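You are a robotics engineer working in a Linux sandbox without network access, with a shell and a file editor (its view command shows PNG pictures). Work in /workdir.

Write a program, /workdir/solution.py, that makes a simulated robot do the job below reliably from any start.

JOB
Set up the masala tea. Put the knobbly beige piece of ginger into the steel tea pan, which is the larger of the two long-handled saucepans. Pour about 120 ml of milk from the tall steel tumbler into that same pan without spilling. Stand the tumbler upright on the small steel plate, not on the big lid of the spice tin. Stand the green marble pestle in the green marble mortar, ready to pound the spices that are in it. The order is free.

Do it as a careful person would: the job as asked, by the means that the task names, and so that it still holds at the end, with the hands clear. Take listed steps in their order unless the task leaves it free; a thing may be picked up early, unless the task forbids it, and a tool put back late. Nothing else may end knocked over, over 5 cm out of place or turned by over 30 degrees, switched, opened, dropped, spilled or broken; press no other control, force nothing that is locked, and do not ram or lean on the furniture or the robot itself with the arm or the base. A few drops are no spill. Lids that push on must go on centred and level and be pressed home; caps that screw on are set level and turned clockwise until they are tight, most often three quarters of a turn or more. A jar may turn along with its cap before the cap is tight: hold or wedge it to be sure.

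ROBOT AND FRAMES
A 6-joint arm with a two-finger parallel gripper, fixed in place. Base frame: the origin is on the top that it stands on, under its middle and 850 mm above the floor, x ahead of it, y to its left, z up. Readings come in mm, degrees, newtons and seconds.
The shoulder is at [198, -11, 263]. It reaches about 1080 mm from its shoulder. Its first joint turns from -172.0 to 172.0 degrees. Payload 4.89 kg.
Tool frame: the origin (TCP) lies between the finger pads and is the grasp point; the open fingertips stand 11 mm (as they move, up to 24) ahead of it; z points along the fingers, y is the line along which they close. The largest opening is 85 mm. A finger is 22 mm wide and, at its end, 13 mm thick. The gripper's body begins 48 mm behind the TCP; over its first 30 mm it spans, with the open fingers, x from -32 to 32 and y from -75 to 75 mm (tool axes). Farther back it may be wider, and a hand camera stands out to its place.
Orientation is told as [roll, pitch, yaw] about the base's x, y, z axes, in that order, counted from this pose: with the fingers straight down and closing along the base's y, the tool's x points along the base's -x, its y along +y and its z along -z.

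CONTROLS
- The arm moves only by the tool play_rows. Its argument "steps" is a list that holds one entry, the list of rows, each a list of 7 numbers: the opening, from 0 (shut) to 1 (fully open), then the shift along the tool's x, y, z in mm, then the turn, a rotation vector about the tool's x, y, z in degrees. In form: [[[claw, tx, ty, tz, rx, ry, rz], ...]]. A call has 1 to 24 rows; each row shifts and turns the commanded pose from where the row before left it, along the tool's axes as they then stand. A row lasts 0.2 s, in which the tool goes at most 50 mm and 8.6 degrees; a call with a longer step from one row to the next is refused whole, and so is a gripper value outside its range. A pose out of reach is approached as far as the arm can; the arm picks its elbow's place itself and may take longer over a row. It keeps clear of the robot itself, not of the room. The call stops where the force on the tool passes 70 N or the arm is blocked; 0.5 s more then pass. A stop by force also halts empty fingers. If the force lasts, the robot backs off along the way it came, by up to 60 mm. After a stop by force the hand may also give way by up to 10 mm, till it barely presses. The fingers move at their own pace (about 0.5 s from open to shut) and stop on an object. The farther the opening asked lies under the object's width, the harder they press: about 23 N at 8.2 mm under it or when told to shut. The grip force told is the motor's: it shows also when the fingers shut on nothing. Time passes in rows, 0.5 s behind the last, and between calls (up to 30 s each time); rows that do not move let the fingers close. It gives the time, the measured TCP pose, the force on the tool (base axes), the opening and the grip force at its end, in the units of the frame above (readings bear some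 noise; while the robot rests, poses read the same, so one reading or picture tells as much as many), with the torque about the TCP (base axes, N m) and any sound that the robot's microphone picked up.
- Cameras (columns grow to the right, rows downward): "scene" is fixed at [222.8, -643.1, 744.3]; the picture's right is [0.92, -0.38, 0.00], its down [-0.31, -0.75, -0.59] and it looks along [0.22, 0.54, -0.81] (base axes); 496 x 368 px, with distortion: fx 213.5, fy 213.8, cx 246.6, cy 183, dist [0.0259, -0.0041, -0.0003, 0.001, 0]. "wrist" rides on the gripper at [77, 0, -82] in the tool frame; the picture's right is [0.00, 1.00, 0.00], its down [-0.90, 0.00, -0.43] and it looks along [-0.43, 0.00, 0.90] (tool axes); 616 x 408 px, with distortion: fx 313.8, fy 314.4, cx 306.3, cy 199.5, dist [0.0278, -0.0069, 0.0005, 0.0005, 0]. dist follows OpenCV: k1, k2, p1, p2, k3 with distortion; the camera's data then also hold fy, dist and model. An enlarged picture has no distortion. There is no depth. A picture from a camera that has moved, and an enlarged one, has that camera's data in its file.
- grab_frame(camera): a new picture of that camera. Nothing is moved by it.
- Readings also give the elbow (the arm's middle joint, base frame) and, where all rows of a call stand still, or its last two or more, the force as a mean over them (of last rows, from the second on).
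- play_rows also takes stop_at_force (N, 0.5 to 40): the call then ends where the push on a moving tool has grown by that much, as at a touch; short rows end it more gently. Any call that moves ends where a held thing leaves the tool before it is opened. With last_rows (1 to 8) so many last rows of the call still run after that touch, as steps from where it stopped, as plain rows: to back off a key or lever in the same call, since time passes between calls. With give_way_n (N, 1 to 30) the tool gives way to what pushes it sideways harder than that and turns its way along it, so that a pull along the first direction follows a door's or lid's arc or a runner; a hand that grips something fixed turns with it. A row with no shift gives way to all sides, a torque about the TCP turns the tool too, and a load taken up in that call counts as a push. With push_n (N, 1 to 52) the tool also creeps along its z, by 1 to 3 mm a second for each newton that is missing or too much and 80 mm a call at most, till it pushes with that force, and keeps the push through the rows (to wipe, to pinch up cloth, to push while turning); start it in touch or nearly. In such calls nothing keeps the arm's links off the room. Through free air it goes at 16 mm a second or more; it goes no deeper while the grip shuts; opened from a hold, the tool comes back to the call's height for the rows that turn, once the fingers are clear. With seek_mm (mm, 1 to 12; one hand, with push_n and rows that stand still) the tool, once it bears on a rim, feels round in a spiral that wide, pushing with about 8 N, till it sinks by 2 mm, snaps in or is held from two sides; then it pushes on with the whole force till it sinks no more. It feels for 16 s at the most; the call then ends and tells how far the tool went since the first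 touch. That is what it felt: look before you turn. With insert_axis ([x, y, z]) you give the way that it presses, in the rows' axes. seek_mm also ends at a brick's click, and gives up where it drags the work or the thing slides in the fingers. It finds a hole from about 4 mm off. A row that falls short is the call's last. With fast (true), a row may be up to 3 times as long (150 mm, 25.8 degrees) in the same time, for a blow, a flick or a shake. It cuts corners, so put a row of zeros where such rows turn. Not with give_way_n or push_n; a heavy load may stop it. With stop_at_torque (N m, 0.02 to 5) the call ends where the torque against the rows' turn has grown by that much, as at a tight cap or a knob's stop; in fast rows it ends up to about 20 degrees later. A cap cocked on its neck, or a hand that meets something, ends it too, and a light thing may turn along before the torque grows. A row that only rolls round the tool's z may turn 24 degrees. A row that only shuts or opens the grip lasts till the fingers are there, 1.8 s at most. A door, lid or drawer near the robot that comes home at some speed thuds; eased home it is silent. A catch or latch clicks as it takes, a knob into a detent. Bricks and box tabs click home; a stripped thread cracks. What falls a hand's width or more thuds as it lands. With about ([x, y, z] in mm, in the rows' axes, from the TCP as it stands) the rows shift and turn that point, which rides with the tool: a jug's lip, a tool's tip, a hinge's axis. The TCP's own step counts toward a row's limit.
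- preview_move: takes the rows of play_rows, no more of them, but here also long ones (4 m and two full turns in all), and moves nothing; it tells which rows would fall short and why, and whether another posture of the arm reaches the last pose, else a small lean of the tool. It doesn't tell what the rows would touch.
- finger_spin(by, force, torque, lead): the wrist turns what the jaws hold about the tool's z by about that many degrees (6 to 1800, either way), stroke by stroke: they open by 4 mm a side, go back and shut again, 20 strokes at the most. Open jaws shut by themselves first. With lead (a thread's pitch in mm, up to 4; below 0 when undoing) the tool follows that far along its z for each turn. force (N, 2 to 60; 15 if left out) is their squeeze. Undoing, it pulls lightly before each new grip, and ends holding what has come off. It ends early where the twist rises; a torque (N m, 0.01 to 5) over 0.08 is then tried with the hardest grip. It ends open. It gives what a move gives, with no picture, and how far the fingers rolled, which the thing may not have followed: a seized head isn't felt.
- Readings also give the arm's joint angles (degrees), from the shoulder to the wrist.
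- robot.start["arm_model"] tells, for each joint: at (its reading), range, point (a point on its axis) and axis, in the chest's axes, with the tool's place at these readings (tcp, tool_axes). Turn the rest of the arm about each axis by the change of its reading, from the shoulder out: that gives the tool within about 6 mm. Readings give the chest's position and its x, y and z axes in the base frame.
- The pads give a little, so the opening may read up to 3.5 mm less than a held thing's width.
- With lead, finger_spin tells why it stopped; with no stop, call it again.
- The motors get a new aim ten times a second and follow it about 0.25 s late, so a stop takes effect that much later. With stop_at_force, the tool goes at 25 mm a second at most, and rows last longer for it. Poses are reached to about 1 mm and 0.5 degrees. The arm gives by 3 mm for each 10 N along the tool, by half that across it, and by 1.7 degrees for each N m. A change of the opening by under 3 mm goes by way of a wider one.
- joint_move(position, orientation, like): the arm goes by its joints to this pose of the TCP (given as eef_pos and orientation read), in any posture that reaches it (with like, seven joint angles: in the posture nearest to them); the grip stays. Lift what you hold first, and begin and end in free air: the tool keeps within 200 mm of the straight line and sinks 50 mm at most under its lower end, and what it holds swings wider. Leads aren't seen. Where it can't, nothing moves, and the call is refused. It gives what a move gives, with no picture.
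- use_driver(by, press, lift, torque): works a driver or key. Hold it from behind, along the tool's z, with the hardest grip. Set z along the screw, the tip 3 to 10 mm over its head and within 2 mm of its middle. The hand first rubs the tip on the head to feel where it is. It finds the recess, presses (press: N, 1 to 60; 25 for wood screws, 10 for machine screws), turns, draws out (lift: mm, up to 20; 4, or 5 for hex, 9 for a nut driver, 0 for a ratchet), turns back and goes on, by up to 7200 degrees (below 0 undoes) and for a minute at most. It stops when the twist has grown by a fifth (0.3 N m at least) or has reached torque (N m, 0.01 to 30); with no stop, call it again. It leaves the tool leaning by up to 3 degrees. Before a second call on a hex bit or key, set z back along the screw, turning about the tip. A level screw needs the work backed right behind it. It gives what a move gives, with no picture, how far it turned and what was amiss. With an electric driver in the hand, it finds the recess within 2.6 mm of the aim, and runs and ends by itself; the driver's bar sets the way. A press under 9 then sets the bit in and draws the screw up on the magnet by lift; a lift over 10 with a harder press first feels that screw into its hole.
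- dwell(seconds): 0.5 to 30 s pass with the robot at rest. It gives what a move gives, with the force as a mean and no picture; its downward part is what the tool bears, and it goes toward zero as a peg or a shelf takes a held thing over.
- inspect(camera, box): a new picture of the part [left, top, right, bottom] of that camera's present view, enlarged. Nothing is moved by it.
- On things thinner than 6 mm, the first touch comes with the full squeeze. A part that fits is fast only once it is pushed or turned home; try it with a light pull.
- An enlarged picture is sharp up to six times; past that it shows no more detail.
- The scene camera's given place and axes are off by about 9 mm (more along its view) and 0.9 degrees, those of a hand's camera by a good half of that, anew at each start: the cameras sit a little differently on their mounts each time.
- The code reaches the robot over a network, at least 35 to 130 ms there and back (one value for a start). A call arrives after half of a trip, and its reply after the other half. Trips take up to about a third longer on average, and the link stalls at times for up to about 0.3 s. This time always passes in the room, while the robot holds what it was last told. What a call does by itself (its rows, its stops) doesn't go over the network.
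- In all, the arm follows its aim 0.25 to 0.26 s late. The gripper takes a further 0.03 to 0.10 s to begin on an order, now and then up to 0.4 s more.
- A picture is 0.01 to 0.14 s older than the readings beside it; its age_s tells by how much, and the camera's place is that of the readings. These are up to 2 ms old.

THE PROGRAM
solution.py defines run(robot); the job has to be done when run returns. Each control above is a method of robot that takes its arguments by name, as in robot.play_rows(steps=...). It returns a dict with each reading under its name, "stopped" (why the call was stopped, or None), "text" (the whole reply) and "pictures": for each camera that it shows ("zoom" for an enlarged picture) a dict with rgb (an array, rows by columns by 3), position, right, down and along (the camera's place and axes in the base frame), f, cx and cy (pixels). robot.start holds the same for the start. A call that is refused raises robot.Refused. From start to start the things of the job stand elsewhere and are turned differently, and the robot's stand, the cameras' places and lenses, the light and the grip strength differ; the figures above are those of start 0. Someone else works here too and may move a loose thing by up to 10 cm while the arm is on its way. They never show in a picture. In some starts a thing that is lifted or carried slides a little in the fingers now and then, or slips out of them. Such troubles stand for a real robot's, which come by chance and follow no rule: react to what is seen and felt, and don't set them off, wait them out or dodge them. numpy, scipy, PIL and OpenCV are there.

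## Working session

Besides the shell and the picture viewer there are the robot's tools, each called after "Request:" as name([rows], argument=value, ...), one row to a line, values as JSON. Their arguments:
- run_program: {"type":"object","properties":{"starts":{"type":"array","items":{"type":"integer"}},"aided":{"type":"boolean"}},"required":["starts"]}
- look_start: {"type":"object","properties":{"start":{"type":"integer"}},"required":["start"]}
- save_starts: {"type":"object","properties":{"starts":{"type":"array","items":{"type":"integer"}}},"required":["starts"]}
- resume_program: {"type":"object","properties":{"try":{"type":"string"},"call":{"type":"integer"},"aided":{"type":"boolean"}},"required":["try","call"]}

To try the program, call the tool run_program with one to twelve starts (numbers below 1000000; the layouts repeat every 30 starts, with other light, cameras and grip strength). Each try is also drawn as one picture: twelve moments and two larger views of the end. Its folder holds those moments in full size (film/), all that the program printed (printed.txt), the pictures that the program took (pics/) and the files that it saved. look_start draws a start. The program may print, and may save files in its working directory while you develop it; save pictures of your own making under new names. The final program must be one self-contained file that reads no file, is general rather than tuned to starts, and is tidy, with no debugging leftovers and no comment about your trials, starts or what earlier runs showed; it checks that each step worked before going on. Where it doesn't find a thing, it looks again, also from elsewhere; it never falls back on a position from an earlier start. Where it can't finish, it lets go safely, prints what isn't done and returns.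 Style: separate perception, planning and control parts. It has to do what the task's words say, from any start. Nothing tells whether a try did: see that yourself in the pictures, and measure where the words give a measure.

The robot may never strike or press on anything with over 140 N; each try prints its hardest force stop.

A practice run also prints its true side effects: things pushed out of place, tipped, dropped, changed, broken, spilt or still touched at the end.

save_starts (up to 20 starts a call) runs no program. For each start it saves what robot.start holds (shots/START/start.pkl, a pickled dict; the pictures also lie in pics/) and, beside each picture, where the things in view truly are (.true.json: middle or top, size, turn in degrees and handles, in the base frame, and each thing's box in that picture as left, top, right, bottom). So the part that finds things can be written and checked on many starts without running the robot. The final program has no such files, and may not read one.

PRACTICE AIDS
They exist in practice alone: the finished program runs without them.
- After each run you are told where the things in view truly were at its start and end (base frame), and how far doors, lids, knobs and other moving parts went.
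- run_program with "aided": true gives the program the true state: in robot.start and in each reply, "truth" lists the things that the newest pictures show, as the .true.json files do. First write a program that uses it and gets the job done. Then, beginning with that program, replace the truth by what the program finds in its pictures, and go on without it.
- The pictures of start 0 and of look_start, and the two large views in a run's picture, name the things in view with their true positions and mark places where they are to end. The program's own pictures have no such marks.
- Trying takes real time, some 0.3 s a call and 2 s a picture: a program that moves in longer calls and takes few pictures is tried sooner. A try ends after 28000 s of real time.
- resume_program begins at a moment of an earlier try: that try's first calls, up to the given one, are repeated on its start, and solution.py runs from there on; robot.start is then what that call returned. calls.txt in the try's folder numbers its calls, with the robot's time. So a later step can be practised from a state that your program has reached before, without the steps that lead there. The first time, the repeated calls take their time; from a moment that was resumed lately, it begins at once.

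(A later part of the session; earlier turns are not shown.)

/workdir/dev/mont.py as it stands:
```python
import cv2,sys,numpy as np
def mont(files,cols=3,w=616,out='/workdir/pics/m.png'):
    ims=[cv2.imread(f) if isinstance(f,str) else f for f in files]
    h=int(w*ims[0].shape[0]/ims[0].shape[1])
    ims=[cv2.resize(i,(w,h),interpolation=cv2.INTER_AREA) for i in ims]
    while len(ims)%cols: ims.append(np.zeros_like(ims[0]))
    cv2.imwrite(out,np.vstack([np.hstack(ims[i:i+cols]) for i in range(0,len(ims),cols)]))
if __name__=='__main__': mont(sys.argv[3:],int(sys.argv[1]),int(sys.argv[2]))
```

```bash
cd /workdir && cat src/p2_plan.py
```

```text
# ======================================================================================
# Planning: the arm's kinematics, clearances, routes and grasps
# ======================================================================================

SHOULDER = np.array([60.0, 0.0, 263.0])     # on the first joint's axis
UPPER_ARM, FOREARM, WRIST_SIDE, WRIST_LINK, WRIST_TO_TOOL = 425.0, 392.2, 133.5, 100.0, 242.0
WINDOW_SILL = 125.0                         # how far things on the wall stand out from it
CARRY_TILT = 28.0                           # a tilt of the tumbler that lets the camera see past it
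JOINT_LIMITS = np.array([(-150, 120), (-80, 105), (14, 160), (-55, 255), (12, 168), (-170, 170)])


def solve_arm(poses):
    """Joint angles of the elbow-up posture (NaN out of reach), and the skeleton's points."""
    axes = pose_axes(poses)
    x, z = axes[..., 0], axes[..., 2]
    wrist = poses[:, :3] - WRIST_TO_TOOL * z - SHOULDER
    with np.errstate(invalid="ignore"):
        pan = bearing(wrist) - np.degrees(np.arcsin(WRIST_SIDE / np.hypot(*wrist[:, :2].T)))
        ahead, side = heading(pan), heading(pan + 90)
        link = unit(np.cross(z, side))
        knuckle = wrist - WRIST_LINK * link
        reach, rise = (knuckle * ahead).sum(1), knuckle[:, 2]
        bend = np.arccos((reach ** 2 + rise ** 2 - UPPER_ARM ** 2 - FOREARM ** 2)
                         / (2 * UPPER_ARM * FOREARM))
    lean = np.arctan2(reach, rise) - np.arctan2(FOREARM * np.sin(bend),
                                                UPPER_ARM + FOREARM * np.cos(bend))
    nod = np.degrees(lean + bend - np.arctan2((link * ahead).sum(1), link[:, 2])) + 90
    swing = np.degrees(np.arccos((z * side).sum(1)))
    roll = np.degrees(np.arctan2((np.cross(x, link) * z).sum(1), -(link * x).sum(1)))
    joints = np.stack([pan, np.degrees(lean), np.degrees(bend), (nod + 80) % 360 - 80, swing, roll], 1)
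    elbow = UPPER_ARM * (ahead * np.sin(lean)[:, None] + UP * np.cos(lean)[:, None])
    return joints, dict(side=side, link=link, wrist=wrist + SHOULDER,
                        knuckle=knuckle + SHOULDER, elbow=elbow + SHOULDER)


def hand_shape(opening, hold=None):
    """Balls (x, y, z, radius) in the tool frame that outline the gripper, its camera and its load."""
    y, tip = opening / 2, fingertip(opening)
    knuckle = 62 + 7 * opening / MAX_OPENING
    balls = []
    for s in (-1, 1):
        balls += [(x, s * (y + t), tip - d, 0) for x in (-11, 0, 11) for t in (0, 13)
                  for d in (0, 12, 25, 37)]
        for x in (-14, 0, 14):
            balls += [(x, s * (y + 22), tip - 42, 1), (x, s * (y + 32), tip - 50, 1),
                      (x, s * max(knuckle, y + 32), tip - 72, 2), (x, s * knuckle, tip - 98, 2)]
        balls += [(s * 32, t, -48, 2) for t in (-30, 0, 30)]
        balls += [(s * 19, t * (y + 8), tip - 44, 1) for t in (-1, 1)]
    balls += [(0, 0, z, 48) for z in (-97, -130, -165, -200, -240, -260)]
    balls += [(50, 0, -98, 16), (82, 0, -92, 30)]
    if hold is not None and hold.name == "tumbler":
        for t in np.linspace(0, 1, 5):
            ring = circle(hold.foot + t * RIMS["tumbler"].height * hold.axis, hold.axis,
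                          TUMBLER_FOOT + t * (RIMS["tumbler"].radius - TUMBLER_FOOT), 12)[0]
            balls += [(*point, 0) for point in ring]
    elif hold is not None:
        steps = np.linspace(14, 87, 6) if hold.name == "pestle" else [0]
        balls += [(*(hold.foot + s * hold.axis), 14) for s in steps]
    return np.array(balls, float)


def between(a, b, count):
    t = np.linspace(0, 1, count)[None, :, None]
    return a[:, None] * (1 - t) + b[:, None] * t


def segment_distance(points, a, b):
    along = (b - a)[:, None]
    offset = points - a[:, None]
    t = np.clip((offset * along).sum(-1) / (along * along).sum(-1), 0, 1)
    return np.linalg.norm(offset - t[..., None] * along, axis=-1)


def prism_distance(level, vertical):
    """The signed distance to a prism, from those to its outline and to its top."""
    return (np.hypot(np.maximum(level, 0), np.maximum(vertical, 0))
            + np.minimum(np.maximum(level, vertical), 0))


def post(centre, radius, top):
    return lambda p: prism_distance(np.hypot(p[..., 0] - centre[0], p[..., 1] - centre[1]) - radius,
                                    p[..., 2] - top)


def block(centre, yaw, half_length, half_depth, top, corner=14.0):
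    def distance(p):
        offset = p - at_height(centre, 0)
        level = prism_distance(np.abs(offset @ heading(yaw)) - half_length + corner,
                               np.abs(offset @ heading(yaw + 90)) - half_depth + corner) - corner
        return prism_distance(level, p[..., 2] - top)
    return distance


def rod(a, b, radius):
    def distance(p):
        t = np.clip((p - a) @ (b - a) / ((b - a) @ (b - a)), 0, 1)
        return np.linalg.norm(p - a - t[..., None] * (b - a), axis=-1) - radius
    return distance


def vessel(rim, inner, outer, floor):
    """A round vessel that narrows toward the worktop."""
    def distance(p):
        r = np.hypot(p[..., 0] - rim[0], p[..., 1] - rim[1])
        outside = r - outer + 0.45 * np.clip(24 - p[..., 2], 0, 24)
        wall = prism_distance(np.maximum(outside, inner - r), p[..., 2] - rim[2])
        return np.minimum(wall, prism_distance(outside, p[..., 2] - floor))
    return distance


class Room:
    """What the arm has to keep clear of, as signed distance functions by name."""

    def __init__(self, kitchen, without=()):
        solids = {"stand": block((20, 0), 0, 145, 235, 108)}
        counter = kitchen.counter
        if counter is not None:
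            solids["wall"] = lambda p: counter.wall - WINDOW_SILL - p @ counter.inward
        if kitchen.burner is not None:
            solids["stove"] = block(kitchen.stove_point(*STOVE_MIDDLE), bearing(counter.along) - 2,
                                    *STOVE_HALF, STOVE_TOP + 1)
            solids["burner"] = post(kitchen.burner, 97, PAN_FLOOR - 3)
            for number, knob in enumerate(STOVE_KNOBS):
                solids[f"knob {number}"] = post(kitchen.stove_point(*knob), 26, STOVE_TOP - 3)
        for name, (centre, axis) in kitchen.things.items():
            if name == "pan":
                solids[name] = vessel(centre, 71, 77, PAN_FLOOR)
                solids["handle"] = rod(at_height(centre + 90 * kitchen.handle, 198),
                                       at_height(centre + 219 * kitchen.handle, 218), 15)
            elif name == "mortar":
                solids[name] = vessel(centre, 36, MORTAR_RADIUS, MORTAR_FLOOR)
            elif name == "pestle":
                solids[name] = rod(centre - 39 * axis, centre + 39 * axis, PESTLE_RADIUS + 1)
            elif name == "ginger":
                solids[name] = post(centre, 15, centre[2] + GINGER_HEIGHT / 2)
            else:
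                solids[name] = post(centre, RIMS[name].radius + 2, centre[2] + 1)
        self.solids = {name: solid for name, solid in solids.items() if name not in without}

    def distance(self, points):
        return np.min([solid(points) for solid in self.solids.values()], axis=0)

    def clearance(self, poses, shape):
        """Each pose's least gap to the room; far below zero where the arm cannot take the pose."""
        joints, arm = solve_arm(poses)
        hand = poses[:, None, :3] + np.einsum("nij,mj->nmi", pose_axes(poses), shape[:, :3])
        side = arm["side"]
        forearm = arm["elbow"] + 7 * side, arm["knuckle"] - 127 * side
        upper_arm = SHOULDER + 138 * side, arm["elbow"] + 138 * side
        links = np.concatenate([between(arm["wrist"], arm["knuckle"] - 15 * arm["link"], 4),
                                between(arm["knuckle"], arm["knuckle"] - 145 * side, 4),
                                between(*forearm, 8)], 1)
        points = np.concatenate([hand, links], 1)
        radii = np.concatenate([shape[:, 3], np.full(links.shape[1], 62.0)])
        gap = (self.distance(points) - radii).min(1)
        base = np.broadcast_to(SHOULDER, side.shape)
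        for a, b, radius in ((*forearm, 52), (*upper_arm, 68), (base, upper_arm[0], 75),
                             (base - 200 * UP, base, 85)):
            to_arm = (segment_distance(hand, a, b) - shape[:, 3]).min(1) - radius
            gap = np.minimum(gap, 20 + 2 * to_arm)          # the arm's own shape needs less margin
        with np.errstate(invalid="ignore"):
            possible = ((joints > JOINT_LIMITS[:, 0]) & (joints < JOINT_LIMITS[:, 1])).all(1)
            possible &= (points[..., 2] - radii).min(1) > -2.0
        return np.where(possible, gap, -1e3)


def straight(a, b):
    """Closely spaced poses along the straight line from a to b."""
    change = b - a
    change[3] = wrap(change[3])
    count = int(max(np.linalg.norm(change[:3]) / 6, np.abs(change[3:]).max() / 3)) + 2
    return a + np.linspace(0, 1, count)[:, None] * change


def sweep(a, b):
    """Poses from a to b round the first joint, with the hand turning the way its wrist allows."""
    def arm_plane(radius, azimuth):
        return azimuth - np.degrees(np.arcsin(np.minimum(WRIST_SIDE / radius, 1)))

    def polar(pose):
        radius, azimuth = apart(pose, SHOULDER), bearing(pose[:3] - SHOULDER)
        return np.array([radius, azimuth, pose[2],
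                         wrap(pose[3] - 180 - arm_plane(radius, azimuth)), pose[4]])

    p, q = polar(a), polar(b)
    count = int(max(np.linalg.norm(b[:3] - a[:3]) / 12, np.abs(q - p)[3:].max() / 3)) + 2
    share = np.linspace(0, 1, count)
    radius, azimuth, z, yaw, pitch = (p + share[:, None] * (q - p)).T
    place = SHOULDER + radius[:, None] * heading(azimuth)
    poses = np.column_stack([place[:, :2], z, yaw + 180 + arm_plane(radius, azimuth), pitch])
    if (np.abs(solve_arm(poses)[0][:, 4] - 90) > 68).any():     # dip the fingers under the wrist's axis
        poses[:, 4] -= np.maximum(pitch - 66, 0) * np.minimum(5 * np.minimum(share, 1 - share), 1)
    return poses


def plain_routes(a, b):
    """Ways from a to b, the lowest first: across; up, across and down; or round through open space."""
    heights = [z for z in (130, 170, 210, 250, 290, 330, 380) if z > min(a[2], b[2])]
    for z in [0] + heights:
        rise, sink = (make_pose(at_height(p, max(p[2], z)), *p[3:]) for p in (a, b))
        yield np.vstack([straight(a, rise)[:-1], sweep(rise, sink), straight(sink, b)[1:]])
    across = sweep(a, b)
    for middle in across[[len(across) // 2, -1, 0]]:
        radius = np.clip(apart(middle, SHOULDER), 480, 620)
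        for z in (250, 330, 400):
            via = make_pose(at_height(SHOULDER + radius * heading(bearing(middle[:3] - SHOULDER)), z), *middle[3:])
            yield np.vstack([sweep(a, via), sweep(via, b)[1:]])


def sidestep_routes(a, b):
    """Ways that begin or end with a level step, to get out from under something or in under it."""
    for direction in heading(np.arange(0.0, 360.0, 60.0)):
        out, into = shifted(a, 90 * direction), shifted(b, 90 * direction)
        for route in plain_routes(out, b):
            yield np.vstack([straight(a, out)[:-1], route])
        for route in plain_routes(a, into):
            yield np.vstack([route, straight(into, b)[1:]])


def plan_route(room, a, b, shape, routes=plain_routes, margin=30.0):
    """The first way from a to b that keeps the margin, else the clearest if it will do, else None."""
    wanted = min(room.clearance(np.array([a, b]), shape).min() - 1, margin)
    best, best_gap = None, max(min(wanted, wanted / 2), -50)
    for route in routes(a, b):
        if not (np.abs(np.diff(solve_arm(route)[0], axis=0)) < 40).all():
            continue
        gap = room.clearance(route, shape).min()
        if gap >= max(wanted, -50):
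            return route
        if gap > best_gap:
            best, best_gap = route, gap
    return best


def first_reachable(room, start, paths, shape):
    """The first of the paths whose beginning can be reached, and the route there; or None."""
    for routes, count in ((plain_routes, 20), (sidestep_routes, 4)):
        for path in paths[:count]:
            route = plan_route(room, start, path[0], shape, routes)
            if route is not None:
                return path, route
    return None


def rank(room, options, shape):
    """The clear paths among the (penalty, path of poses) options, the best first.

    Besides its penalty, an option pays for tight gaps, a stretched elbow and a strained wrist.
    """
    paths = np.array([path for _, path in options])
    poses = paths.reshape(-1, 5)
    gaps = np.concatenate([room.clearance(part, shape) for part in np.array_split(poses, len(poses) // 400 + 1)])
    gaps = gaps.reshape(len(paths), -1).min(1)
    joints = np.nan_to_num(solve_arm(poses)[0]).reshape(len(paths), -1, 6)
    strain = np.maximum(35 - joints[..., 2], 0) + 0.6 * np.maximum(np.abs(joints[..., 4] - 90) - 45, 0)
    costs = np.array([penalty for penalty, _ in options]) + strain.max(1) + 300 / (np.maximum(gaps, 0) + 3)
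    clear = (gaps > 1.0) & (np.ptp(joints[..., 5], axis=1) < 150)
    return [paths[index] for index in np.argsort(costs) if clear[index]]


def view_pose(target, distance, yaw, slant, lift=0.0):
    """The pose whose camera sees the target along a ray slanted from straight down toward yaw.

    The target shows lift degrees above the picture's middle.
    """
    eye = target - distance * (heading(yaw) * sind(slant) - UP * cosd(slant))
    return pose_with(CAMERA_IN_HAND, eye, yaw, slant - lift + CAMERA_TILT)


def view_options(room, target, distance, yaw, slant=0.0, hold=None, firm=False, earlier=()):
    """Poses that give a free view of the target, near the wished one and unlike earlier ones."""
    lift = 0.0 if hold is None else 21.0
    slants = slant + np.array([0, 15, -15, 30, -30, 45])
    if hold is not None and hold.name == "tumbler":
        slants = [upright_pitch(hold) - CARRY_TILT + lift - CAMERA_TILT]
    options = []
    for swing in np.arange(-180.0, 180.0, 20.0):
        for candidate in slants:
            pose = view_pose(target, distance, yaw + swing, candidate, lift)
            eye = pose[:3] + pose_axes(pose) @ CAMERA_IN_HAND
            gap = room.distance(target + np.linspace(0.2, 1, 12)[:, None] * (eye - target)).min()
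            options.append((0.6 * abs(candidate - slant) + (0.3 if firm else 0.04) * abs(swing)
                            + 2.0 * max(20 - gap, 0)
                            + sum(40 * (angle_between(unit(eye - target), unit(other - target)) < 20)
                                  for other in earlier), [pose]))
    return options


def approach(pose, distance):
    """The straight way in along the fingers."""
    return [backed_off(pose, d) for d in np.linspace(distance, 0, 5)]


def descent(pose, height):
    return [shifted(pose, h * UP) for h in np.linspace(height, 0, 5)]


def low_grasp(point, floor, yaw, pitch, width):
    """The pose with its pads round a low point and the fingertips' corners just off the floor."""
    z = floor + 1.0 + fingertip(width) * cosd(pitch) + 11 * abs(sind(pitch))
    x = -8 * sind(pitch)
    return pose_with(np.array([x, 0, (z + x * sind(pitch) - point[2]) / cosd(pitch)]), point, yaw, pitch)


def ginger_grasps(ginger):
    """From above or leaning, best with the fingers closing across the piece."""
    floor = ginger.centre[2] - GINGER_HEIGHT / 2
    return [(0.4 * abs(pitch) + 12 * abs(sind(2 * swing)) + 6 * abs(sind(swing)),
             approach(low_grasp(ginger.centre, floor, bearing(ginger.axis) + swing, pitch, 20), 70))
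            for swing in np.arange(0.0, 360.0, 15.0) for pitch in (0, 12, -12, 24, -24, 36, -36, 46)]


def ginger_releases(pan, hold):
    """Down into the pan, as deep as the knuckles allow."""
    return [(0.8 * drop + 0.1 * abs(ahead),
             descent(pose_with(hold.foot, at_height(pan + ahead * heading(yaw), PAN_FLOOR + 8 + drop), yaw, pitch),
                     150 - drop))
            for yaw in np.arange(0.0, 360.0, 15.0) for pitch in (15, 25, 35)
            for ahead in (0, 15, 30) for drop in (8, 16, 24, 36)]


def tumbler_grasps(rim):
    """From the side, above the milk's weight, with the palm just clear of the rim."""
    point = rim.centre - 34.5 * UP
    return [(2 * (80 - pitch), approach(make_pose(point - 5 * heading(yaw), yaw, pitch), distance))
            for yaw in np.arange(0.0, 360.0, 6.0) for pitch, distance in ((80, 100), (75, 90), (70, 80))]


def pestle_grasps(pestle):
    """Near the knob and leaning over it, so that the hand can then hold the pestle on end."""
    rise = np.degrees(np.arcsin(np.clip(pestle.axis[2], -1, 1)))
    yaws = np.arange(0.0, 360.0, 15.0) if rise > 80 else [bearing(-pestle.axis)]
    options = []
    for yaw in yaws:
        for along in (22.0, 27.0, 32.0, 37.0, 41.0):
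            point = pestle.centre + along * pestle.axis
            for lean in (42.0, 50.0, 35.0, 58.0, 28.0, 21.0, 14.0, 7.0, 0.0):
                for flip, sign in ((0, 1), (180, -1))[lean < 20:]:
                    pitch = sign * (lean - rise)
                    pose = (low_grasp(point, 1.0, yaw + flip, pitch, 30) if point[2] < 20
                            else pose_with(np.array([0, 0, 12.0]), point, yaw + flip, pitch))
                    penalty = 0.8 * (along - 22) + 0.7 * abs(lean - 42) + 40 * (sign < 0)
                    options += [(penalty, approach(pose, 75)), (penalty + 3, descent(pose, 75))]
    return options


def upright_pitch(hold):
    """The hand's pitch at which the held thing is upright."""
    return np.degrees(np.arctan2(hold.axis[0], -hold.axis[2]))


def standing(hold, foot, yaw):
    """The pose in which the held thing stands upright with its foot at that point."""
    return pose_with(hold.foot, foot, yaw, upright_pitch(hold))


def stand_options(hold, foot, height):
    """Straight down onto the foot's place, then out along the fingers."""
    poses = [standing(hold, foot + 6 * UP, yaw) for yaw in np.arange(0.0, 360.0, 6.0)]
    return [(0.0, descent(pose, height - 6) + approach(pose, 100)[-2::-1]) for pose in poses]


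def milk_held(tilt):
    """The millilitres that the tumbler can hold at this tilt."""
    bottom, lip, depth = TUMBLER_INSIDE
    z = (np.arange(200) + 0.5) / 200 * depth
    radius = bottom + (lip - bottom) * z / depth
    shore = np.clip((lip - (depth - z) * cosd(tilt) / sind(tilt)) / radius, -1, 1)
    return (radius ** 2 * (np.arccos(shore) - shore * np.sqrt(1 - shore ** 2))).mean() * depth / 1000


def tilt_holding(millilitres):
    tilts = np.arange(100.0, 4.0, -1.0)
    return float(np.interp(millilitres, [milk_held(tilt) for tilt in tilts], tilts))


def lip_of(hold):
    """The point in the hand where the milk leaves the tumbler."""
    radius, height = RIMS["tumbler"]
    return hold.foot + height * hold.axis + (radius - 1) * np.cross(hold.axis, [0, 1, 0])


def pour_pose(hold, spot, yaw, tilt):
    """The pose at this tilt with the lip over the spot, and the tumbler's foot above the pan's rim."""
    rise = 14 + RIMS["tumbler"].height * cosd(min(tilt + 5, 90))
    return pose_with(lip_of(hold), spot + rise * UP, yaw, upright_pitch(hold) - tilt)


def pour_options(hold, pan, tilt):
    """Pours from any side, beginning far enough back to see the pan.

    Best with the lip past the pan's middle, so that drips fall inside.
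    """
    options = []
    for yaw in np.arange(0.0, 360.0, 6.0):
        back = pour_pose(hold, pan - 150 * heading(yaw) + 20 * UP, yaw, CARRY_TILT)
        for ahead in (18, 9, 0, -10, -20):
            pour = [pour_pose(hold, pan + ahead * heading(yaw), yaw, t) for t in np.linspace(CARRY_TILT, tilt, 4)]
            options.append((0.6 * (18 - ahead), [*np.linspace(back, pour[0], 4)[:-1], *pour]))
    return options
```

```bash
cd /workdir && cat src/p3_control.py src/p4_job.py
```

```text
# ======================================================================================
# Control: rows for the arm, the grip, weighing and pictures
# ======================================================================================

class Arm:
    """Plays paths of hand poses, and keeps the latest readings."""

    def __init__(self, robot):
        self.robot = robot
        self.reading = robot.start
        self.opening = MAX_OPENING
        self.aim = self.frame

    @property
    def frame(self):
        """The tool's measured place and axes."""
        axes = Rotation.from_euler("xyz", self.reading["orientation"], degrees=True).as_matrix()
        return np.array(self.reading["eef_pos"], float), axes @ FINGERS_DOWN

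    @property
    def pose(self):
        place, axes = self.frame
        yaw = bearing(axes[:, 1]) + 90
        return make_pose(place, yaw, np.degrees(np.arctan2(axes[:, 2] @ heading(yaw), -axes[2, 2])))

    @property
    def width(self):
        return self.reading["width"]

    def _play(self, rows, **options):
        rows = [[float(v) for v in row] for row in rows]
        self.reading = self.robot.play_rows(steps=[rows], **options)
        return not self.reading["stopped"]

    def play(self, poses, **options):
        """Plays one row for each pose; False if the arm stopped short of the last."""
        for first in range(0, len(poses), 24):
            aims = [self.aim] + [(pose[:3], pose_axes(pose)) for pose in poses[first:first + 24]]
            rows = [[self.opening / MAX_OPENING, *axes.T @ (new_place - place),
                     *Rotation.from_matrix(axes.T @ new_axes).as_rotvec(degrees=True)]
                    for (place, axes), (new_place, new_axes) in zip(aims, aims[1:])]
            ran = self._play(rows, **options)
            self.aim = aims[-1]
            if not ran or self.miss(self.aim).max() > 2:
                self.rest()
                distance, angle = self.miss(self.aim)
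                self.take_aim(min(aims, key=lambda aim: self.miss(aim) @ [1, 3])[1])
                if not ran or distance > 20 or angle > 5:
                    return False
        return True

    def miss(self, aim):
        """How far the tool is from a frame: the distance and the angle."""
        place, axes = self.frame
        return np.array([np.linalg.norm(place - aim[0]), np.degrees(Rotation.from_matrix(axes.T @ aim[1]).magnitude())])

    def take_aim(self, axes):
        """Goes on from where the tool is; with these commanded axes, unless it is turned off them."""
        self.aim = self.frame[0], axes
        if self.miss(self.aim)[1] > 1.0:
            self.aim = self.frame

    def follow(self, path, step=36.0, angle=6.0, **options):
        """Follows a path of close poses, easing in and out, by at most step and angle a row."""
        path = np.array(path)
        path[:, 3] = np.unwrap(path[:, 3], period=360)
        change = np.diff(path, axis=0)
        joints = np.nan_to_num(np.abs(np.diff(solve_arm(path)[0], axis=0))).max(1)
        cost = np.max([np.linalg.norm(change[:, :3], axis=1) / step,
                       np.linalg.norm(change[:, 3:], axis=1) / angle, joints / 10], 0)
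        cost = np.concatenate([[0], np.cumsum(cost + 1e-9)])
        count = int(np.ceil(cost[-1] + 1.4))
        calls = -(-count // 24)
        pace = np.ones((calls, -(-count // calls) + (calls > 1)))[:, :24]
        pace[:, [0, -1]] = 0.4
        marks = np.cumsum(pace) / pace.sum() * cost[-1]
        poses = np.column_stack([np.interp(marks, cost, column) for column in path.T])
        return all(self.play(part, **options) for part in np.split(poses, calls))

    def line(self, pose, step=16.0, angle=4.0, **options):
        return self.follow(straight(self.pose, pose), step, angle, **options)

    def settle(self, pose):
        """Comes to rest and takes out what is left of the error to a pose just moved to."""
        self.rest()
        if np.linalg.norm(self.frame[0] - pose[:3]) > 0.7:
            self.take_aim(self.aim[1])
            self.play([pose, pose])

    def rest(self, seconds=0.5):
        self.reading = self.robot.dwell(seconds=seconds)

    def grip(self, opening, rows=1):
        """Sets the opening, gradually over so many rows."""
        steps = np.linspace(self.width, opening, rows + 1)[1:]
        self.opening = opening
        self._play([[np.clip(w / MAX_OPENING, 0, 1)] + [0] * 6 for w in steps])

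    def weigh(self, seconds):
        """The mean downward load on the tool."""
        self.rest(seconds)
        return -self.reading["mean force"][2]

    def picture(self, camera="wrist"):
        self.reading = {**self.reading, **self.robot.grab_frame(camera=camera)}
        return self.reading["pictures"][camera]


# ======================================================================================
# The job
# ======================================================================================

Grip = namedtuple("Grip", "opening least most release")     # widths: to enter, when held, to let go
GRIPS = {
    "ginger": Grip(46.0, 11.0, 31.0, 36.0),
    "tumbler": Grip(MAX_OPENING, 62.0, 80.0, MAX_OPENING),
    "pestle": Grip(39.0, 22.0, 35.0, 44.0),
}
POUR_LAG = 2.0              # degrees of tilt that a brisk pour needs beyond the brim-full one
WEIGHING = 30.0             # seconds
ATTEMPTS = 4


class Trouble(Exception):
    """A step cannot go on as planned."""


class Cook:
    """Does the steps of the job, and checks each of them."""

    def __init__(self, robot):
        self.robot, self.arm, self.kitchen = robot, Arm(robot), Kitchen()
        self.hold = self.taken_from = self.milk = self.tare = None
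        self.poured = 0.0

    # ---------------------------------------------------------------- moving

    def room(self, *without):
        return Room(self.kitchen, without)

    def go(self, paths):
        """Travels to the beginning of the first of these paths that can be reached, and gives it."""
        shape = hand_shape(max(self.arm.width, self.arm.opening), self.hold)
        plan = first_reachable(self.room(), self.arm.pose, paths, shape)
        if plan is None:
            raise Trouble("there is no clear way")
        if not self.arm.follow(plan[1], step=40.0 if self.hold is None else 26.0):
            raise Trouble("the arm was stopped on its way")
        self.check_grip()
        return plan[0]

    def move(self, pose, step=16.0, **options):
        if not self.arm.line(pose, step, **options):
            raise Trouble("the hand was stopped")
        self.check_grip()

    def touch_down(self, lowest):
        """Lowers the held thing till it touches, and gives the height of its foot; None if it never does."""
        pose = self.arm.pose
        drops = np.arange(1.2, self.foot()[2] - lowest + 1.2, 1.2)
        touched = not self.arm.play([shifted(pose, -drop * UP) for drop in drops], stop_at_force=2.5)
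        self.check_grip()
        return self.foot()[2] if touched else None

    def foot(self):
        place, axes = self.arm.frame
        return place + axes @ self.hold.foot

    # ---------------------------------------------------------------- looking

    def snap(self):
        self.arm.rest()
        return self.kitchen.view(self.arm.picture(), self.arm.frame[1])

    def look(self, target, distance, yaw=None, slant=0.0, subject=None, earlier=()):
        """A picture of the target, from the wished side or else from the nearest one that will do."""
        options = view_options(self.room(subject), target, distance, self.arm.pose[3] if yaw is None else yaw,
                               slant, self.hold, yaw is not None, [view.eye for view in earlier])
        self.go(rank(self.room(), options, hand_shape(self.arm.width, self.hold)))
        return self.snap()

    def find_worktop(self):
        """Looks down toward the marble things, or all round, till the worktop's edges are seen."""
        marble = find_marble(View(self.arm.picture("scene")))
        directions = [] if marble is None else [bearing(marble - SHOULDER)]
        views = []
        for direction in directions + [-40.0, -10.0, -70.0, 20.0]:
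            target = at_height(SHOULDER, 0) + 480 * heading(direction)
            views += [self.look(target, 600, direction + side) for side in (180, 90)]
            self.kitchen.read_counter(views)
            if self.kitchen.counter is not None:
                return views
        raise Trouble("the worktop is not seen")

    def survey(self, aside=0.0):
        """Looks over the worktop from several sides, and finds all things anew."""
        kitchen = self.kitchen
        self.open_hand()
        views = self.find_worktop() if kitchen.counter is None else []
        counter = kitchen.counter
        along, inward = bearing(counter.along), bearing(counter.inward)
        for u, v, distance, yaw, slant in ((510, 350, 560, along + 180, 0), (560, 90, 560, inward, 0),
                                           (900, 300, 560, along + 180, -18), (860, 220, 560, along + 40, 15)):
            views.append(self.look(counter.point(u + aside, counter.front + v), distance, yaw + aside, slant))
        kitchen.read_survey(views)

    def locate(self, name):
        """Sees the thing from near by, following it up if it is not where it was."""
        kitchen, views = self.kitchen, []
        if name not in kitchen.things:
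            raise Trouble(f"the {name} is not seen")
        near = 240.0 if self.hold is None else 290.0
        for distance in (near, near + 130, near, near + 130, near):
            views.append(self.look(kitchen.place(name), distance, subject=name, earlier=views))
            if kitchen.confirm(views[-1], name):
                return views[-1]
            kitchen.search(views[-2:], name)
        raise Trouble(f"the {name} is not seen")

    def arrive(self, name, plan, weigh=False):
        """Goes to the beginning of a planned path, and gives the path once the thing is seen at its end."""
        for _ in range(4):
            planned = self.kitchen.place(name)
            path = self.go(plan())
            if weigh:
                self.tare = self.arm.weigh(WEIGHING)
            view = self.snap()
            if self.kitchen.confirm(view, name):
                return shifted(path, self.kitchen.place(name) - planned)
            self.kitchen.search([view], name)
            self.locate(name)
        raise Trouble(f"the {name} is not where it was")

    # ---------------------------------------------------------------- holding

    def check_grip(self):
        if self.hold is not None and not GRIPS[self.hold.name].least < self.arm.width < GRIPS[self.hold.name].most:
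            name, self.hold = self.hold.name, None
            raise Trouble(f"the {name} is not in the hand")

    def check_hold(self, view=None):
        """Measures how the tumbler or the pestle sits in the fingers now."""
        view = view or self.snap()
        self.check_grip()
        if self.hold.name == "tumbler":
            hold, support = find_held_tumbler(view, self.arm.frame, self.hold)
            seen = support > 0.5
        else:
            hold, misfit = find_held_pestle(view, self.arm.frame, self.hold, self.kitchen.place("mortar"))
            seen = misfit < 0.2
        if seen:
            self.hold = hold
        return seen

    def open_hand(self, opening=MAX_OPENING):
        if abs(self.arm.opening - opening) > 0.5:
            self.arm.grip(opening)

    def take(self, name, grasps, weigh=False):
        """Grasps the thing and lifts it clear."""
        kitchen, grip = self.kitchen, GRIPS[name]
        self.locate(name)
        self.open_hand(grip.opening)
        shape = hand_shape(grip.opening)
        path = self.arrive(name, lambda: rank(self.room(name), grasps(kitchen.things[name]), shape), weigh)
        self.move(path[0])
        if not self.arm.line(path[-1], 5.0, stop_at_force=5.0):
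            self.arm.line(path[0])
            raise Trouble(f"the hand touched something on its way to the {name}")
        self.arm.settle(path[-1])
        centre, axis = kitchen.things.pop(name)
        place, axes = self.arm.frame
        foot = centre - {"tumbler": RIMS["tumbler"].height, "pestle": PESTLE_HALF, "ginger": 0.0}[name] * axis
        self.arm.grip(0.0)
        self.hold, self.taken_from = Hold(name, axes.T @ (foot - place), axes.T @ axis), (foot, path)
        self.check_grip()
        self.move(shifted(path[-1], 25 * UP) if name == "tumbler" else path[0], 8.0)

    def let_go(self, way_out):
        """Opens gradually and backs out along the fingers."""
        name, self.hold = self.hold.name, None
        self.arm.grip(GRIPS[name].release, rows=5)
        self.move(way_out, 10.0)

    def stand_tumbler(self, foot):
        """Stands the held tumbler with its foot at that point, unless it touches at another height."""
        path = self.go(rank(self.room(), stand_options(self.hold, foot, 45), hand_shape(MAX_OPENING)))
        self.check_hold()
        self.move(standing(self.hold, foot + 16 * UP, path[0, 3]), 8.0, stop_at_force=3.0)
        height = self.touch_down(foot[2] - 8)
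        if height is None or height > foot[2] + 5:
            self.move(path[0])
            return False
        self.let_go(backed_off(self.arm.pose, 100))
        self.kitchen.things["tumbler"] = Piece(foot + RIMS["tumbler"].height * UP, UP)
        return True

    def put_back(self):
        """Puts the held thing down where it was taken from."""
        foot, path = self.taken_from
        if self.hold.name == "tumbler":
            if not self.stand_tumbler(foot):
                raise Trouble("the tumbler's place is not free")
        else:
            self.go([path])
            self.arm.line(path[-1], 4.0, stop_at_force=3.0)
            self.let_go(path[0])

    def recover(self):
        """After a trouble: sets down what is still held, and lifts the hand out of the way."""
        try:
            self.arm.rest()
            self.check_grip()
            if self.hold is not None:
                self.put_back()
        except (Trouble, self.robot.Refused):
            if self.hold is not None:
                self.set_down_here()
        pose = self.arm.pose
        ways = [(0.0, [backed_off(pose, 70)]), (0.0, [shifted(pose, 70 * UP)])]
        for path in rank(self.room(), ways, hand_shape(self.arm.width))[:1]:
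            self.arm.line(path[0], stop_at_force=10.0)

    def set_down_here(self):
        """The last resort: lowers the held thing onto what is under it, and opens."""
        if self.kitchen.counter.holds(self.foot(), 30):
            self.arm.line(shifted(self.arm.pose, -(self.foot()[2] + 3) * UP), 3.0, stop_at_force=3.0)
            name, self.hold = self.hold.name, None
            self.arm.grip(GRIPS[name].release, rows=5)

    # ---------------------------------------------------------------- the ginger

    def ginger_in_pan(self):
        views = []
        self.locate("pan")
        for _ in range(2):
            views.append(self.look(at_height(self.kitchen.place("pan"), PAN_FLOOR), 300, subject="pan", earlier=views))
            if self.kitchen.ginger_is_in_pan(views[-1]):
                return True
        return False

    def add_ginger(self):
        kitchen = self.kitchen
        if "ginger" not in kitchen.things and self.ginger_in_pan():
            return
        self.locate("pan")
        self.take("ginger", ginger_grasps)
        path = self.arrive("pan", lambda: rank(self.room(), ginger_releases(kitchen.place("pan"), self.hold),
                                               hand_shape(GRIPS["ginger"].release, self.hold)))
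        self.move(path[0])
        self.arm.line(path[-1], 5.0, stop_at_force=4.0)
        self.check_grip()
        self.let_go(path[0])
        self.open_hand()
        if not self.ginger_in_pan():
            raise Trouble("the ginger is not seen in the pan")

    # ---------------------------------------------------------------- the milk and the tumbler

    def take_tumbler(self):
        """Takes the tumbler, and weighs the milk in it."""
        self.take("tumbler", tumbler_grasps, weigh=True)
        self.milk = (self.arm.weigh(WEIGHING) - self.tare - TUMBLER_WEIGHT) / MILK_N_PER_ML
        if not self.check_hold():
            raise Trouble("the tumbler is not seen in the hand")

    def tilt(self, spot, yaw, first, last):
        poses = [pour_pose(self.hold, spot, yaw, tilt) for tilt in np.linspace(first, last, 12)]
        self.move(poses[0])
        if not self.arm.follow(poses, 16.0, 4.0):
            raise Trouble("the hand was stopped")

    def pour_once(self, millilitres, lag):
        """Pours about that much in one brisk tilt. Gives the tilt, and the weighed amount."""
        kitchen, arm = self.kitchen, self.arm
        brim, full_tilt = tilt_holding(self.milk), tilt_holding(self.milk - millilitres) + lag
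        self.check_hold()
        path = self.arrive("pan", lambda: rank(self.room(), pour_options(self.hold, kitchen.place("pan"), full_tilt + 3),
                                               hand_shape(arm.width, self.hold)), weigh=True)
        yaw = path[0, 3]
        spot = at_height(path[-1, :3] + pose_axes(path[-1]) @ lip_of(self.hold), RIMS["pan"].height)
        self.check_hold()
        self.tilt(spot, yaw, CARRY_TILT, brim - 12)
        if not self.check_hold():
            raise Trouble("the tumbler is not seen in the hand")
        self.move(pour_pose(self.hold, spot, yaw, brim - 8))
        tilts = np.concatenate([np.linspace(brim - 8, full_tilt, 15)[1:], np.full(5, full_tilt),
                                full_tilt - 7.0 * np.arange(1, 6)])
        self.poured += millilitres
        if not arm.play([pour_pose(self.hold, spot, yaw, tilt) for tilt in tilts]):
            raise Trouble("the hand was stopped while pouring")
        self.tilt(spot, yaw, tilts[-1], CARRY_TILT)
        arm.rest(2.0)
        self.move(path[0])
        amount = (self.tare - arm.weigh(WEIGHING)) / MILK_N_PER_ML
        self.poured += amount - millilitres
        self.milk -= amount
        return full_tilt, amount

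    def pour_milk(self):
        if self.poured > MILK_ML - 10:
            return
        self.take_tumbler()
        lag = POUR_LAG
        for _ in range(4):
            tilt, amount = self.pour_once(min(MILK_ML - self.poured, self.milk), lag)
            if self.poured > MILK_ML - 10:
                return
            lag = tilt - tilt_holding(self.milk) - 0.7 if amount > 5 else lag + 2.5
        raise Trouble("too little milk came out")

    def tumbler_on_plate(self):
        kitchen = self.kitchen
        self.locate("tumbler")
        if "plate" not in kitchen.things or apart(kitchen.place("tumbler"), kitchen.place("plate")) > 40:
            return False
        view = self.look(kitchen.place("tumbler"), 380, subject="tumbler")
        return kitchen.confirm(view, "plate") and apart(kitchen.place("tumbler"), kitchen.place("plate")) < 14

    def park_tumbler(self):
        if self.hold is None:
            if self.tumbler_on_plate():
                return
            self.locate("plate")
            self.take("tumbler", tumbler_grasps)
        for _ in range(3):
            self.locate("plate")
            if self.stand_tumbler(at_height(self.kitchen.place("plate"), PLATE_FLOOR)):
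                break
        else:
            raise Trouble("the tumbler does not come down on the plate")
        if not self.tumbler_on_plate():
            raise Trouble("the tumbler is not seen on the plate")

    # ---------------------------------------------------------------- the pestle

    def pestle_lean(self):
        """The pestle's lean from upright as it stands head down in the mortar; None if it is not there."""
        kitchen = self.kitchen
        self.locate("mortar")
        pestle, misfit = find_pestle_in_mortar(self.look(kitchen.place("mortar"), 260, slant=15.0, subject="mortar"),
                                               kitchen.place("mortar"))
        if misfit > 0.25:
            return None
        kitchen.things["pestle"] = pestle
        return angle_between(pestle.axis, UP)

    def bed_pestle(self):
        """Brings the held pestle down to the mortar's floor, edging the spices aside. False if it misses."""
        floor = at_height(self.kitchen.place("mortar"), MORTAR_FLOOR)
        path = self.go(rank(self.room(), stand_options(self.hold, floor, 75), hand_shape(GRIPS["pestle"].release)))
        self.check_hold()
        yaw = path[0, 3]
        self.move(standing(self.hold, floor + 45 * UP, yaw))
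        for side in (90, -90, 0, 180):
            if not self.arm.line(standing(self.hold, floor + 13 * heading(yaw + side) + 13 * UP, yaw), 3.0,
                                 stop_at_force=3.0):
                break
            for offset in (13, 9, 5, 2, 0):
                beside = floor + offset * heading(yaw + side)
                self.arm.line(standing(self.hold, at_height(beside, self.foot()[2] + 0.3), yaw), 2.0, stop_at_force=8.0)
                height = self.touch_down(MORTAR_FLOOR - 6)
                if height is None:
                    break
            if height is None:
                break
            if height < MORTAR_FLOOR + 1.8 or side == 180:
                return True
            self.move(shifted(self.arm.pose, 10 * UP), 4.0)
        self.move(shifted(self.arm.pose, (path[0, 2] - self.arm.pose[2]) * UP))
        return False

    def stand_pestle(self):
        kitchen = self.kitchen
        if "mortar" not in kitchen.things:
            raise Trouble("the mortar is not seen")
        if "pestle" in kitchen.things and apart(kitchen.place("pestle"), kitchen.place("mortar")) < MORTAR_RADIUS:
            if self.pestle_lean() is not None:
                return
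        self.take("pestle", pestle_grasps)
        if not self.check_hold():
            raise Trouble("the pestle is not seen in the hand")
        for _ in range(3):
            self.check_hold(self.locate("mortar"))
            if self.bed_pestle():
                break
        else:
            raise Trouble("the pestle does not come down in the mortar")
        self.let_go(backed_off(self.arm.pose, 100))
        kitchen.things["pestle"] = Piece(at_height(kitchen.place("mortar"), MORTAR_FLOOR + PESTLE_HALF), UP)
        self.open_hand()
        if self.pestle_lean() is None:
            raise Trouble("the pestle is not seen standing in the mortar")

    # ---------------------------------------------------------------- all steps

    def attempt(self, step):
        """Does the step, beginning afresh after each trouble. Gives the last trouble if it fails."""
        for number in range(ATTEMPTS):
            try:
                if self.hold is None:
                    self.survey(aside=(0.0, 30.0, -30.0, 60.0)[number])
                step()
                return None
            except (Trouble, self.robot.Refused) as error:
                trouble = str(error)
                self.recover()
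        return trouble


def run(robot):
    cook = Cook(robot)
    steps = {
        "putting the ginger into the pan": cook.add_ginger,
        "pouring the milk": cook.pour_milk,
        "standing the tumbler on the plate": cook.park_tumbler,
        "standing the pestle in the mortar": cook.stand_pestle,
    }
    for name, step in steps.items():
        trouble = cook.attempt(step)
        if trouble:
            print(f"Not done: {name}, as {trouble}.")
```

```bash
cd /workdir && cat dev/debug.py dev/lg.py dev/data.py dev/t_plan.py; ls; ls runs 2>/dev/null | tail -20
```

```text
# ---- development only
import pickle as _pk, time as _time
np.set_printoptions(precision=1, suppress=True, linewidth=200)
_LOG=[];_S={'calls':0}
def _p(*a):
    with open('dbg.txt','a') as f: print(*a,file=f)
def _fmt(r):
    if isinstance(r,Hold): return f'hold foot{r.foot} up{upright_pitch(r):.1f}'
    if isinstance(r,Piece): return f'{r.centre} az{bearing(r.axis):.0f} el{np.degrees(np.arcsin(np.clip(r.axis[2],-1,1))):.0f}'
    if isinstance(r,tuple): return ' '.join(_fmt(x) for x in r)
    if isinstance(r,float): return f'{r:.2f}'
    return str(r)
def _wrap(cls,name,show):
    f=getattr(cls,name) if isinstance(cls,type) else cls[name]
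    def g(*a,**k):
        try: r=f(*a,**k)
        except Trouble as e:
            if not getattr(e,'told',0): e.told=1;_p(f'[{_S["calls"]}] TROUBLE in',name,e,_S['cook'].arm.pose,_S['cook'].arm.width,str(_S.get('stop'))[:150])
            raise
        t=show(a,r) if show else None
        if t: _p(f'[{_S["calls"]}]',name,t)
        return r
    setattr(cls,name,g) if isinstance(cls,type) else cls.__setitem__(name,g)
_wrap(Cook,'survey',lambda a,r:f"dir{bearing(a[0].kitchen.counter.along):.1f} {a[0].kitchen.counter[2]:.0f} h{bearing(a[0].kitchen.handle) if a[0].kitchen.handle is not None else 0:.0f} "+'; '.join(f'{k} {v.centre[:2]}'+(f' {bearing(v.axis):.0f}' if k=='pestle' else '') for k,v in a[0].kitchen.things.items()))
_wrap(Kitchen,'confirm',lambda a,r:f'{a[2]} {r} {_fmt(a[0].things[a[2]])} pic{len(_LOG)-1}')
for _n in('find_held_pestle','find_held_tumbler','find_pestle_in_mortar'): _wrap(globals(),_n,lambda a,r:_fmt(r)+f' pic{len(_LOG)-1}')
_wrap(Cook,'take',lambda a,r:f'{a[1]} {a[0].taken_from[1][-1]} w{a[0].arm.width} {_fmt(a[0].hold)}')
_wrap(Cook,'take_tumbler',lambda a,r:f'milk {a[0].milk:.0f}')
_wrap(Cook,'pour_once',lambda a,r:f'asked {a[1]:.0f} lag {a[2]:.1f} tilt {r[0]:.1f} got {r[1]:.0f} total {a[0].poured:.0f}')
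_wrap(Cook,'touch_down',lambda a,r:f'{_fmt(r)} {a[0].foot()[:2]}')
for _n in('ginger_in_pan','tumbler_on_plate','pestle_lean','bed_pestle','stand_tumbler'): _wrap(Cook,_n,lambda a,r:_fmt(r))
for _n in('go','move','locate','arrive','check_grip','add_ginger','pour_milk','park_tumbler','stand_pestle'): _wrap(Cook,_n,None)
_ta=Arm.take_aim
def _ta2(self,axes):
    if not self.reading.get('stopped') and not _S.get('last_stop') and (self.miss(self.aim)>[2.5,1]).any(): _p(f'[{_S["calls"]}] miss',self.miss(self.aim),self.pose)
    _ta(self,axes)
Arm.take_aim=_ta2
_snap=Cook.snap
def _snap2(self):
    v=_snap(self);k=self.kitchen;_LOG.append(dict(pic=v.picture,frame=self.arm.frame,mount=k.mount.copy(),neutral=k.neutral,things={n:tuple(t) for n,t in k.things.items()},hold=self.hold and tuple(self.hold),call=_S['calls'],counter=k.counter and tuple(k.counter),burner=k.burner,handle=k.handle,width=self.arm.width));return v
Cook.snap=_snap2
_init=Cook.__init__
def _init2(self,robot): _init(self,robot);_S['cook']=self
Cook.__init__=_init2
class _Counted:
    def __init__(s,r): s.r=r;s.start=r.start;s.Refused=r.Refused
    def __getattr__(s,n):
        def f(**k):
            _S['calls']+=1
            try: o=getattr(s.r,n)(**k)
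            except s.Refused as e: _p('REFUSED',n,e);raise
            if n=='play_rows': _S['last_stop']=o.get('stopped')
            if o.get('stopped'):
                _S['stop']=o['stopped']
                if 'stop_at_force' not in k: _p(f'[{_S["calls"]}] STOP',o['text'][:300])
            if any(w in o['text'] for w in('thud','click','crack')): _p(f'[{_S["calls"]}] SOUND',o['text'][-160:])
            return o
        return f
_run=run
def run(robot):
    t=_time.process_time()
    try: _run(_Counted(robot))
    finally:
        _pk.dump(_LOG,open('log.pkl','wb'));print('calls',_S['calls'],'pics',len(_LOG),'cpu',round(_time.process_time()-t),'t',_S['cook'].arm.reading.get('t'))
import sys,pickle,glob;sys.path.insert(0,'/workdir/dev')
from data import *
import cv2
from mont import mont
globals().update(src(0,1,2))
np.set_printoptions(precision=1,suppress=True,linewidth=200)
def log(run): return pickle.load(open(sorted(glob.glob(f'/workdir/runs/*_start{run}/log.pkl'))[-1],'rb'))
def view(e): return View(e['pic'],e['frame'][1],e['mount'],e['neutral'])
def bgr(e,g=0.8): return cv2.cvtColor(((np.asarray(e['pic']['rgb'])/255.)**g*255).astype(np.uint8),cv2.COLOR_RGB2BGR)
def kit(e):
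    k=Kitchen();k.mount=e['mount'];k.neutral=e['neutral'];k.things={n:Piece(*t) for n,t in e['things'].items()}
    if e.get('counter'):
        k.counter=Counter(*e['counter']);k.burner=e['burner'];k.handle=e['handle'];return k
    p=k.place('pan');d=0. if p[1]>0 else -45.;k.counter=Counter(heading(d),heading(d+90),-150);k.burner=p;k.handle=heading(d+180);return k
if __name__=='__main__':
    ims=[]
    for a in sys.argv[1:]:
        if ':' in a: r,a=a.split(':');L=log(r)
        im=bgr(L[int(a)]);cv2.putText(im,f'{r}:{a}',(5,20),0,.6,(0,255,255),2);ims.append(im)
    mont(ims,3 if len(ims)!=4 else 2,616 if len(ims)<=6 else 500)
import pickle,glob,numpy as np,sys
sys.path.insert(0,'/workdir/dev')
def logs():
    for f in sorted(glob.glob('/workdir/runs/011_*/**/log.pkl',recursive=True)):
        yield int(f.split('start')[1].split('/')[0]),*pickle.load(open(f,'rb'))
def src(*parts):
    g={}
    exec(compile(''.join(open(glob.glob('/workdir/src/p%d_*.py'%p)[0]).read() for p in parts),'sol','exec'),g);return g
import sys,json,time;sys.path.insert(0,'/workdir/dev')
from data import *
globals().update(src(0,1,2))
np.set_printoptions(precision=0,suppress=True,linewidth=200)
def kitchen(i):
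    T={x['name']:x for x in json.load(open(f'/workdir/shots/{i}/pics/000_scene.true.json'))['things']}
    k=Kitchen();p=T['steel tea pan'];b=np.array(p['centre'])-78*heading(p['yaw']);d=0. if b[1]>0 else -45.
    k.counter=Counter(heading(d),heading(d+90),-150);k.burner=at_height(b,209);k.handle=heading(p['yaw'])
    k.things['pan']=Piece(k.burner,UP)
    for n,m in(('tumbler','tall steel tumbler'),('plate','small steel plate'),('mortar','marble mortar')): k.things[n]=Piece(at_height(T[m]['centre'],RIMS[n].height),UP)
    k.things['ginger']=Piece(at_height(T['ginger piece']['centre'],7),heading(T['ginger piece']['yaw']))
    k.things['pestle']=Piece(at_height(T['marble pestle']['centre'],15.4),heading(T['marble pestle']['yaw']))
    k.things['cup']=Piece(k.stove_point(-440,-30)+30.5*UP,UP);k.things['tin']=Piece(k.stove_point(-510,185)+57*UP,UP)
    return k
def hold_of(name,pose,foot,axis):
    A=pose_axes(pose);return Hold(name,A.T@(foot-pose[:3]),A.T@axis)
def choose(room,start,opts,shape,rr=None,rs=None):
    return first_reachable(rr or room,start,rank(room,opts,shape),shape if rs is None else rs)
def sim(k,say=print):
    st=dict(pose=make_pose((161,-408,438),180,0));out=[]
    def go(tag,opts,shape,without=(),held=(),rs=None):
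        r=choose(Room(k,without+held),st['pose'],opts,shape,Room(k,held),rs)
        if r is None: out.append(f'{tag} FAIL');return None
        path,route=r;J=solve_arm(path)[0]
        out.append(f"{tag} y{wrap(path[-1,3]):.0f} p{path[-1,4]:.0f} g{Room(k,without+held).clearance(path,shape).min():.0f}/{Room(k,held).clearance(route,shape if rs is None else rs).min():.0f} e{J[:,2].min():.0f}"+(f' z{path[-1,2]:.0f}' if tag=='rel' else ''))
        st['pose']=path[0];return path
    def look(n,hold=None,w=85):
        r=choose(Room(k,(hold.name,) if hold else ()),st['pose'],view_options(Room(k,(n,)),k.place(n),250 if hold is None else 300,st['pose'][3],hold=hold),hand_shape(w,hold))
        if r is None: out.append('look %s FAIL'%n)
        else: st['pose']=r[0][0]
    look('pan');look('ginger')
    p=go('gin',ginger_grasps(k.things['ginger']),hand_shape(46),('ginger',))
    if p is not None:
        h=hold_of('ginger',p[-1],k.place('ginger'),UP);st['pose']=p[0]
        go('rel',ginger_releases(k.place('pan'),h),hand_shape(36,h),(),('ginger',));del k.things['ginger']
    look('tumbler')
    p=go('tum',tumbler_grasps(k.things['tumbler']),hand_shape(85),('tumbler',))
    if p is not None:
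        h=hold_of('tumbler',p[-1],at_height(k.place('tumbler'),0),UP);st['pose']=shifted(p[-1],40*UP);del k.things['tumbler']
        q=go('pour',pour_options(h,k.place('pan'),74),hand_shape(71,h))
        if q is not None: out[-1]+=' a%.0f'%((q[-1,:3]+pose_axes(q[-1])@lip_of(h)-k.place('pan'))@heading(q[1,3]))
        look('plate',h,71)
        q=go('plate',stand_options(h,at_height(k.place('plate'),2),45),hand_shape(85),rs=hand_shape(72,h))
        if q is not None: st['pose']=q[-1]
        k.things['tumbler']=Piece(at_height(k.place('plate'),106),UP)
    look('pestle');pe=k.things['pestle']
    p=go('pes',pestle_grasps(pe),hand_shape(39),('pestle',))
    if p is not None:
        out[-1]+=' s%.0f'%((p[-1,:3]-pe.centre)@pe.axis);h=hold_of('pestle',p[-1],pe.centre-50.5*pe.axis,pe.axis);del k.things['pestle'];look('mortar',h,30)
        go('mor',stand_options(h,at_height(k.place('mortar'),17),75),hand_shape(44),rs=hand_shape(30,h))
    return out
def jolt(k,rng):
    n=rng.choice(['ginger','tumbler','plate','mortar','pestle']);R={'ginger':15,'tumbler':42,'plate':60,'mortar':54,'pestle':52}[n]
    for _ in range(100):
        c=k.place(n)+rng.uniform(40,100)*heading(rng.uniform(0,360))
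        if Room(k,(n,)).distance(at_height(c,8))>R+8 and k.counter.holds(c,R*.6):
            k.things[n]=Piece(c,turn([0,0,rng.uniform(-30,30)])@k.things[n].axis);return n
if __name__=='__main__':
  rng=np.random.default_rng(int(sys.argv[1]))
  for i in range(30):
    t=time.time();k=kitchen(i);n=jolt(k,rng) if int(sys.argv[1]) else '';o=' | '.join(sim(k))
    if 'FAIL' in o or (not n and i in(0,24,28)): print(i,n,o,round(time.time()-t))
dev
pics
runs
shots
solution.py
src
start0
tab.py
011_start42
011_start45
011_start51
011_start56
011_start57
012_start60
013_start61
013_start62
013_start63
013_start64
013_start65
013_start66
013_start67
013_start68
013_start69
013_start70
013_start71
013_start72
014_start69
015_start19
```

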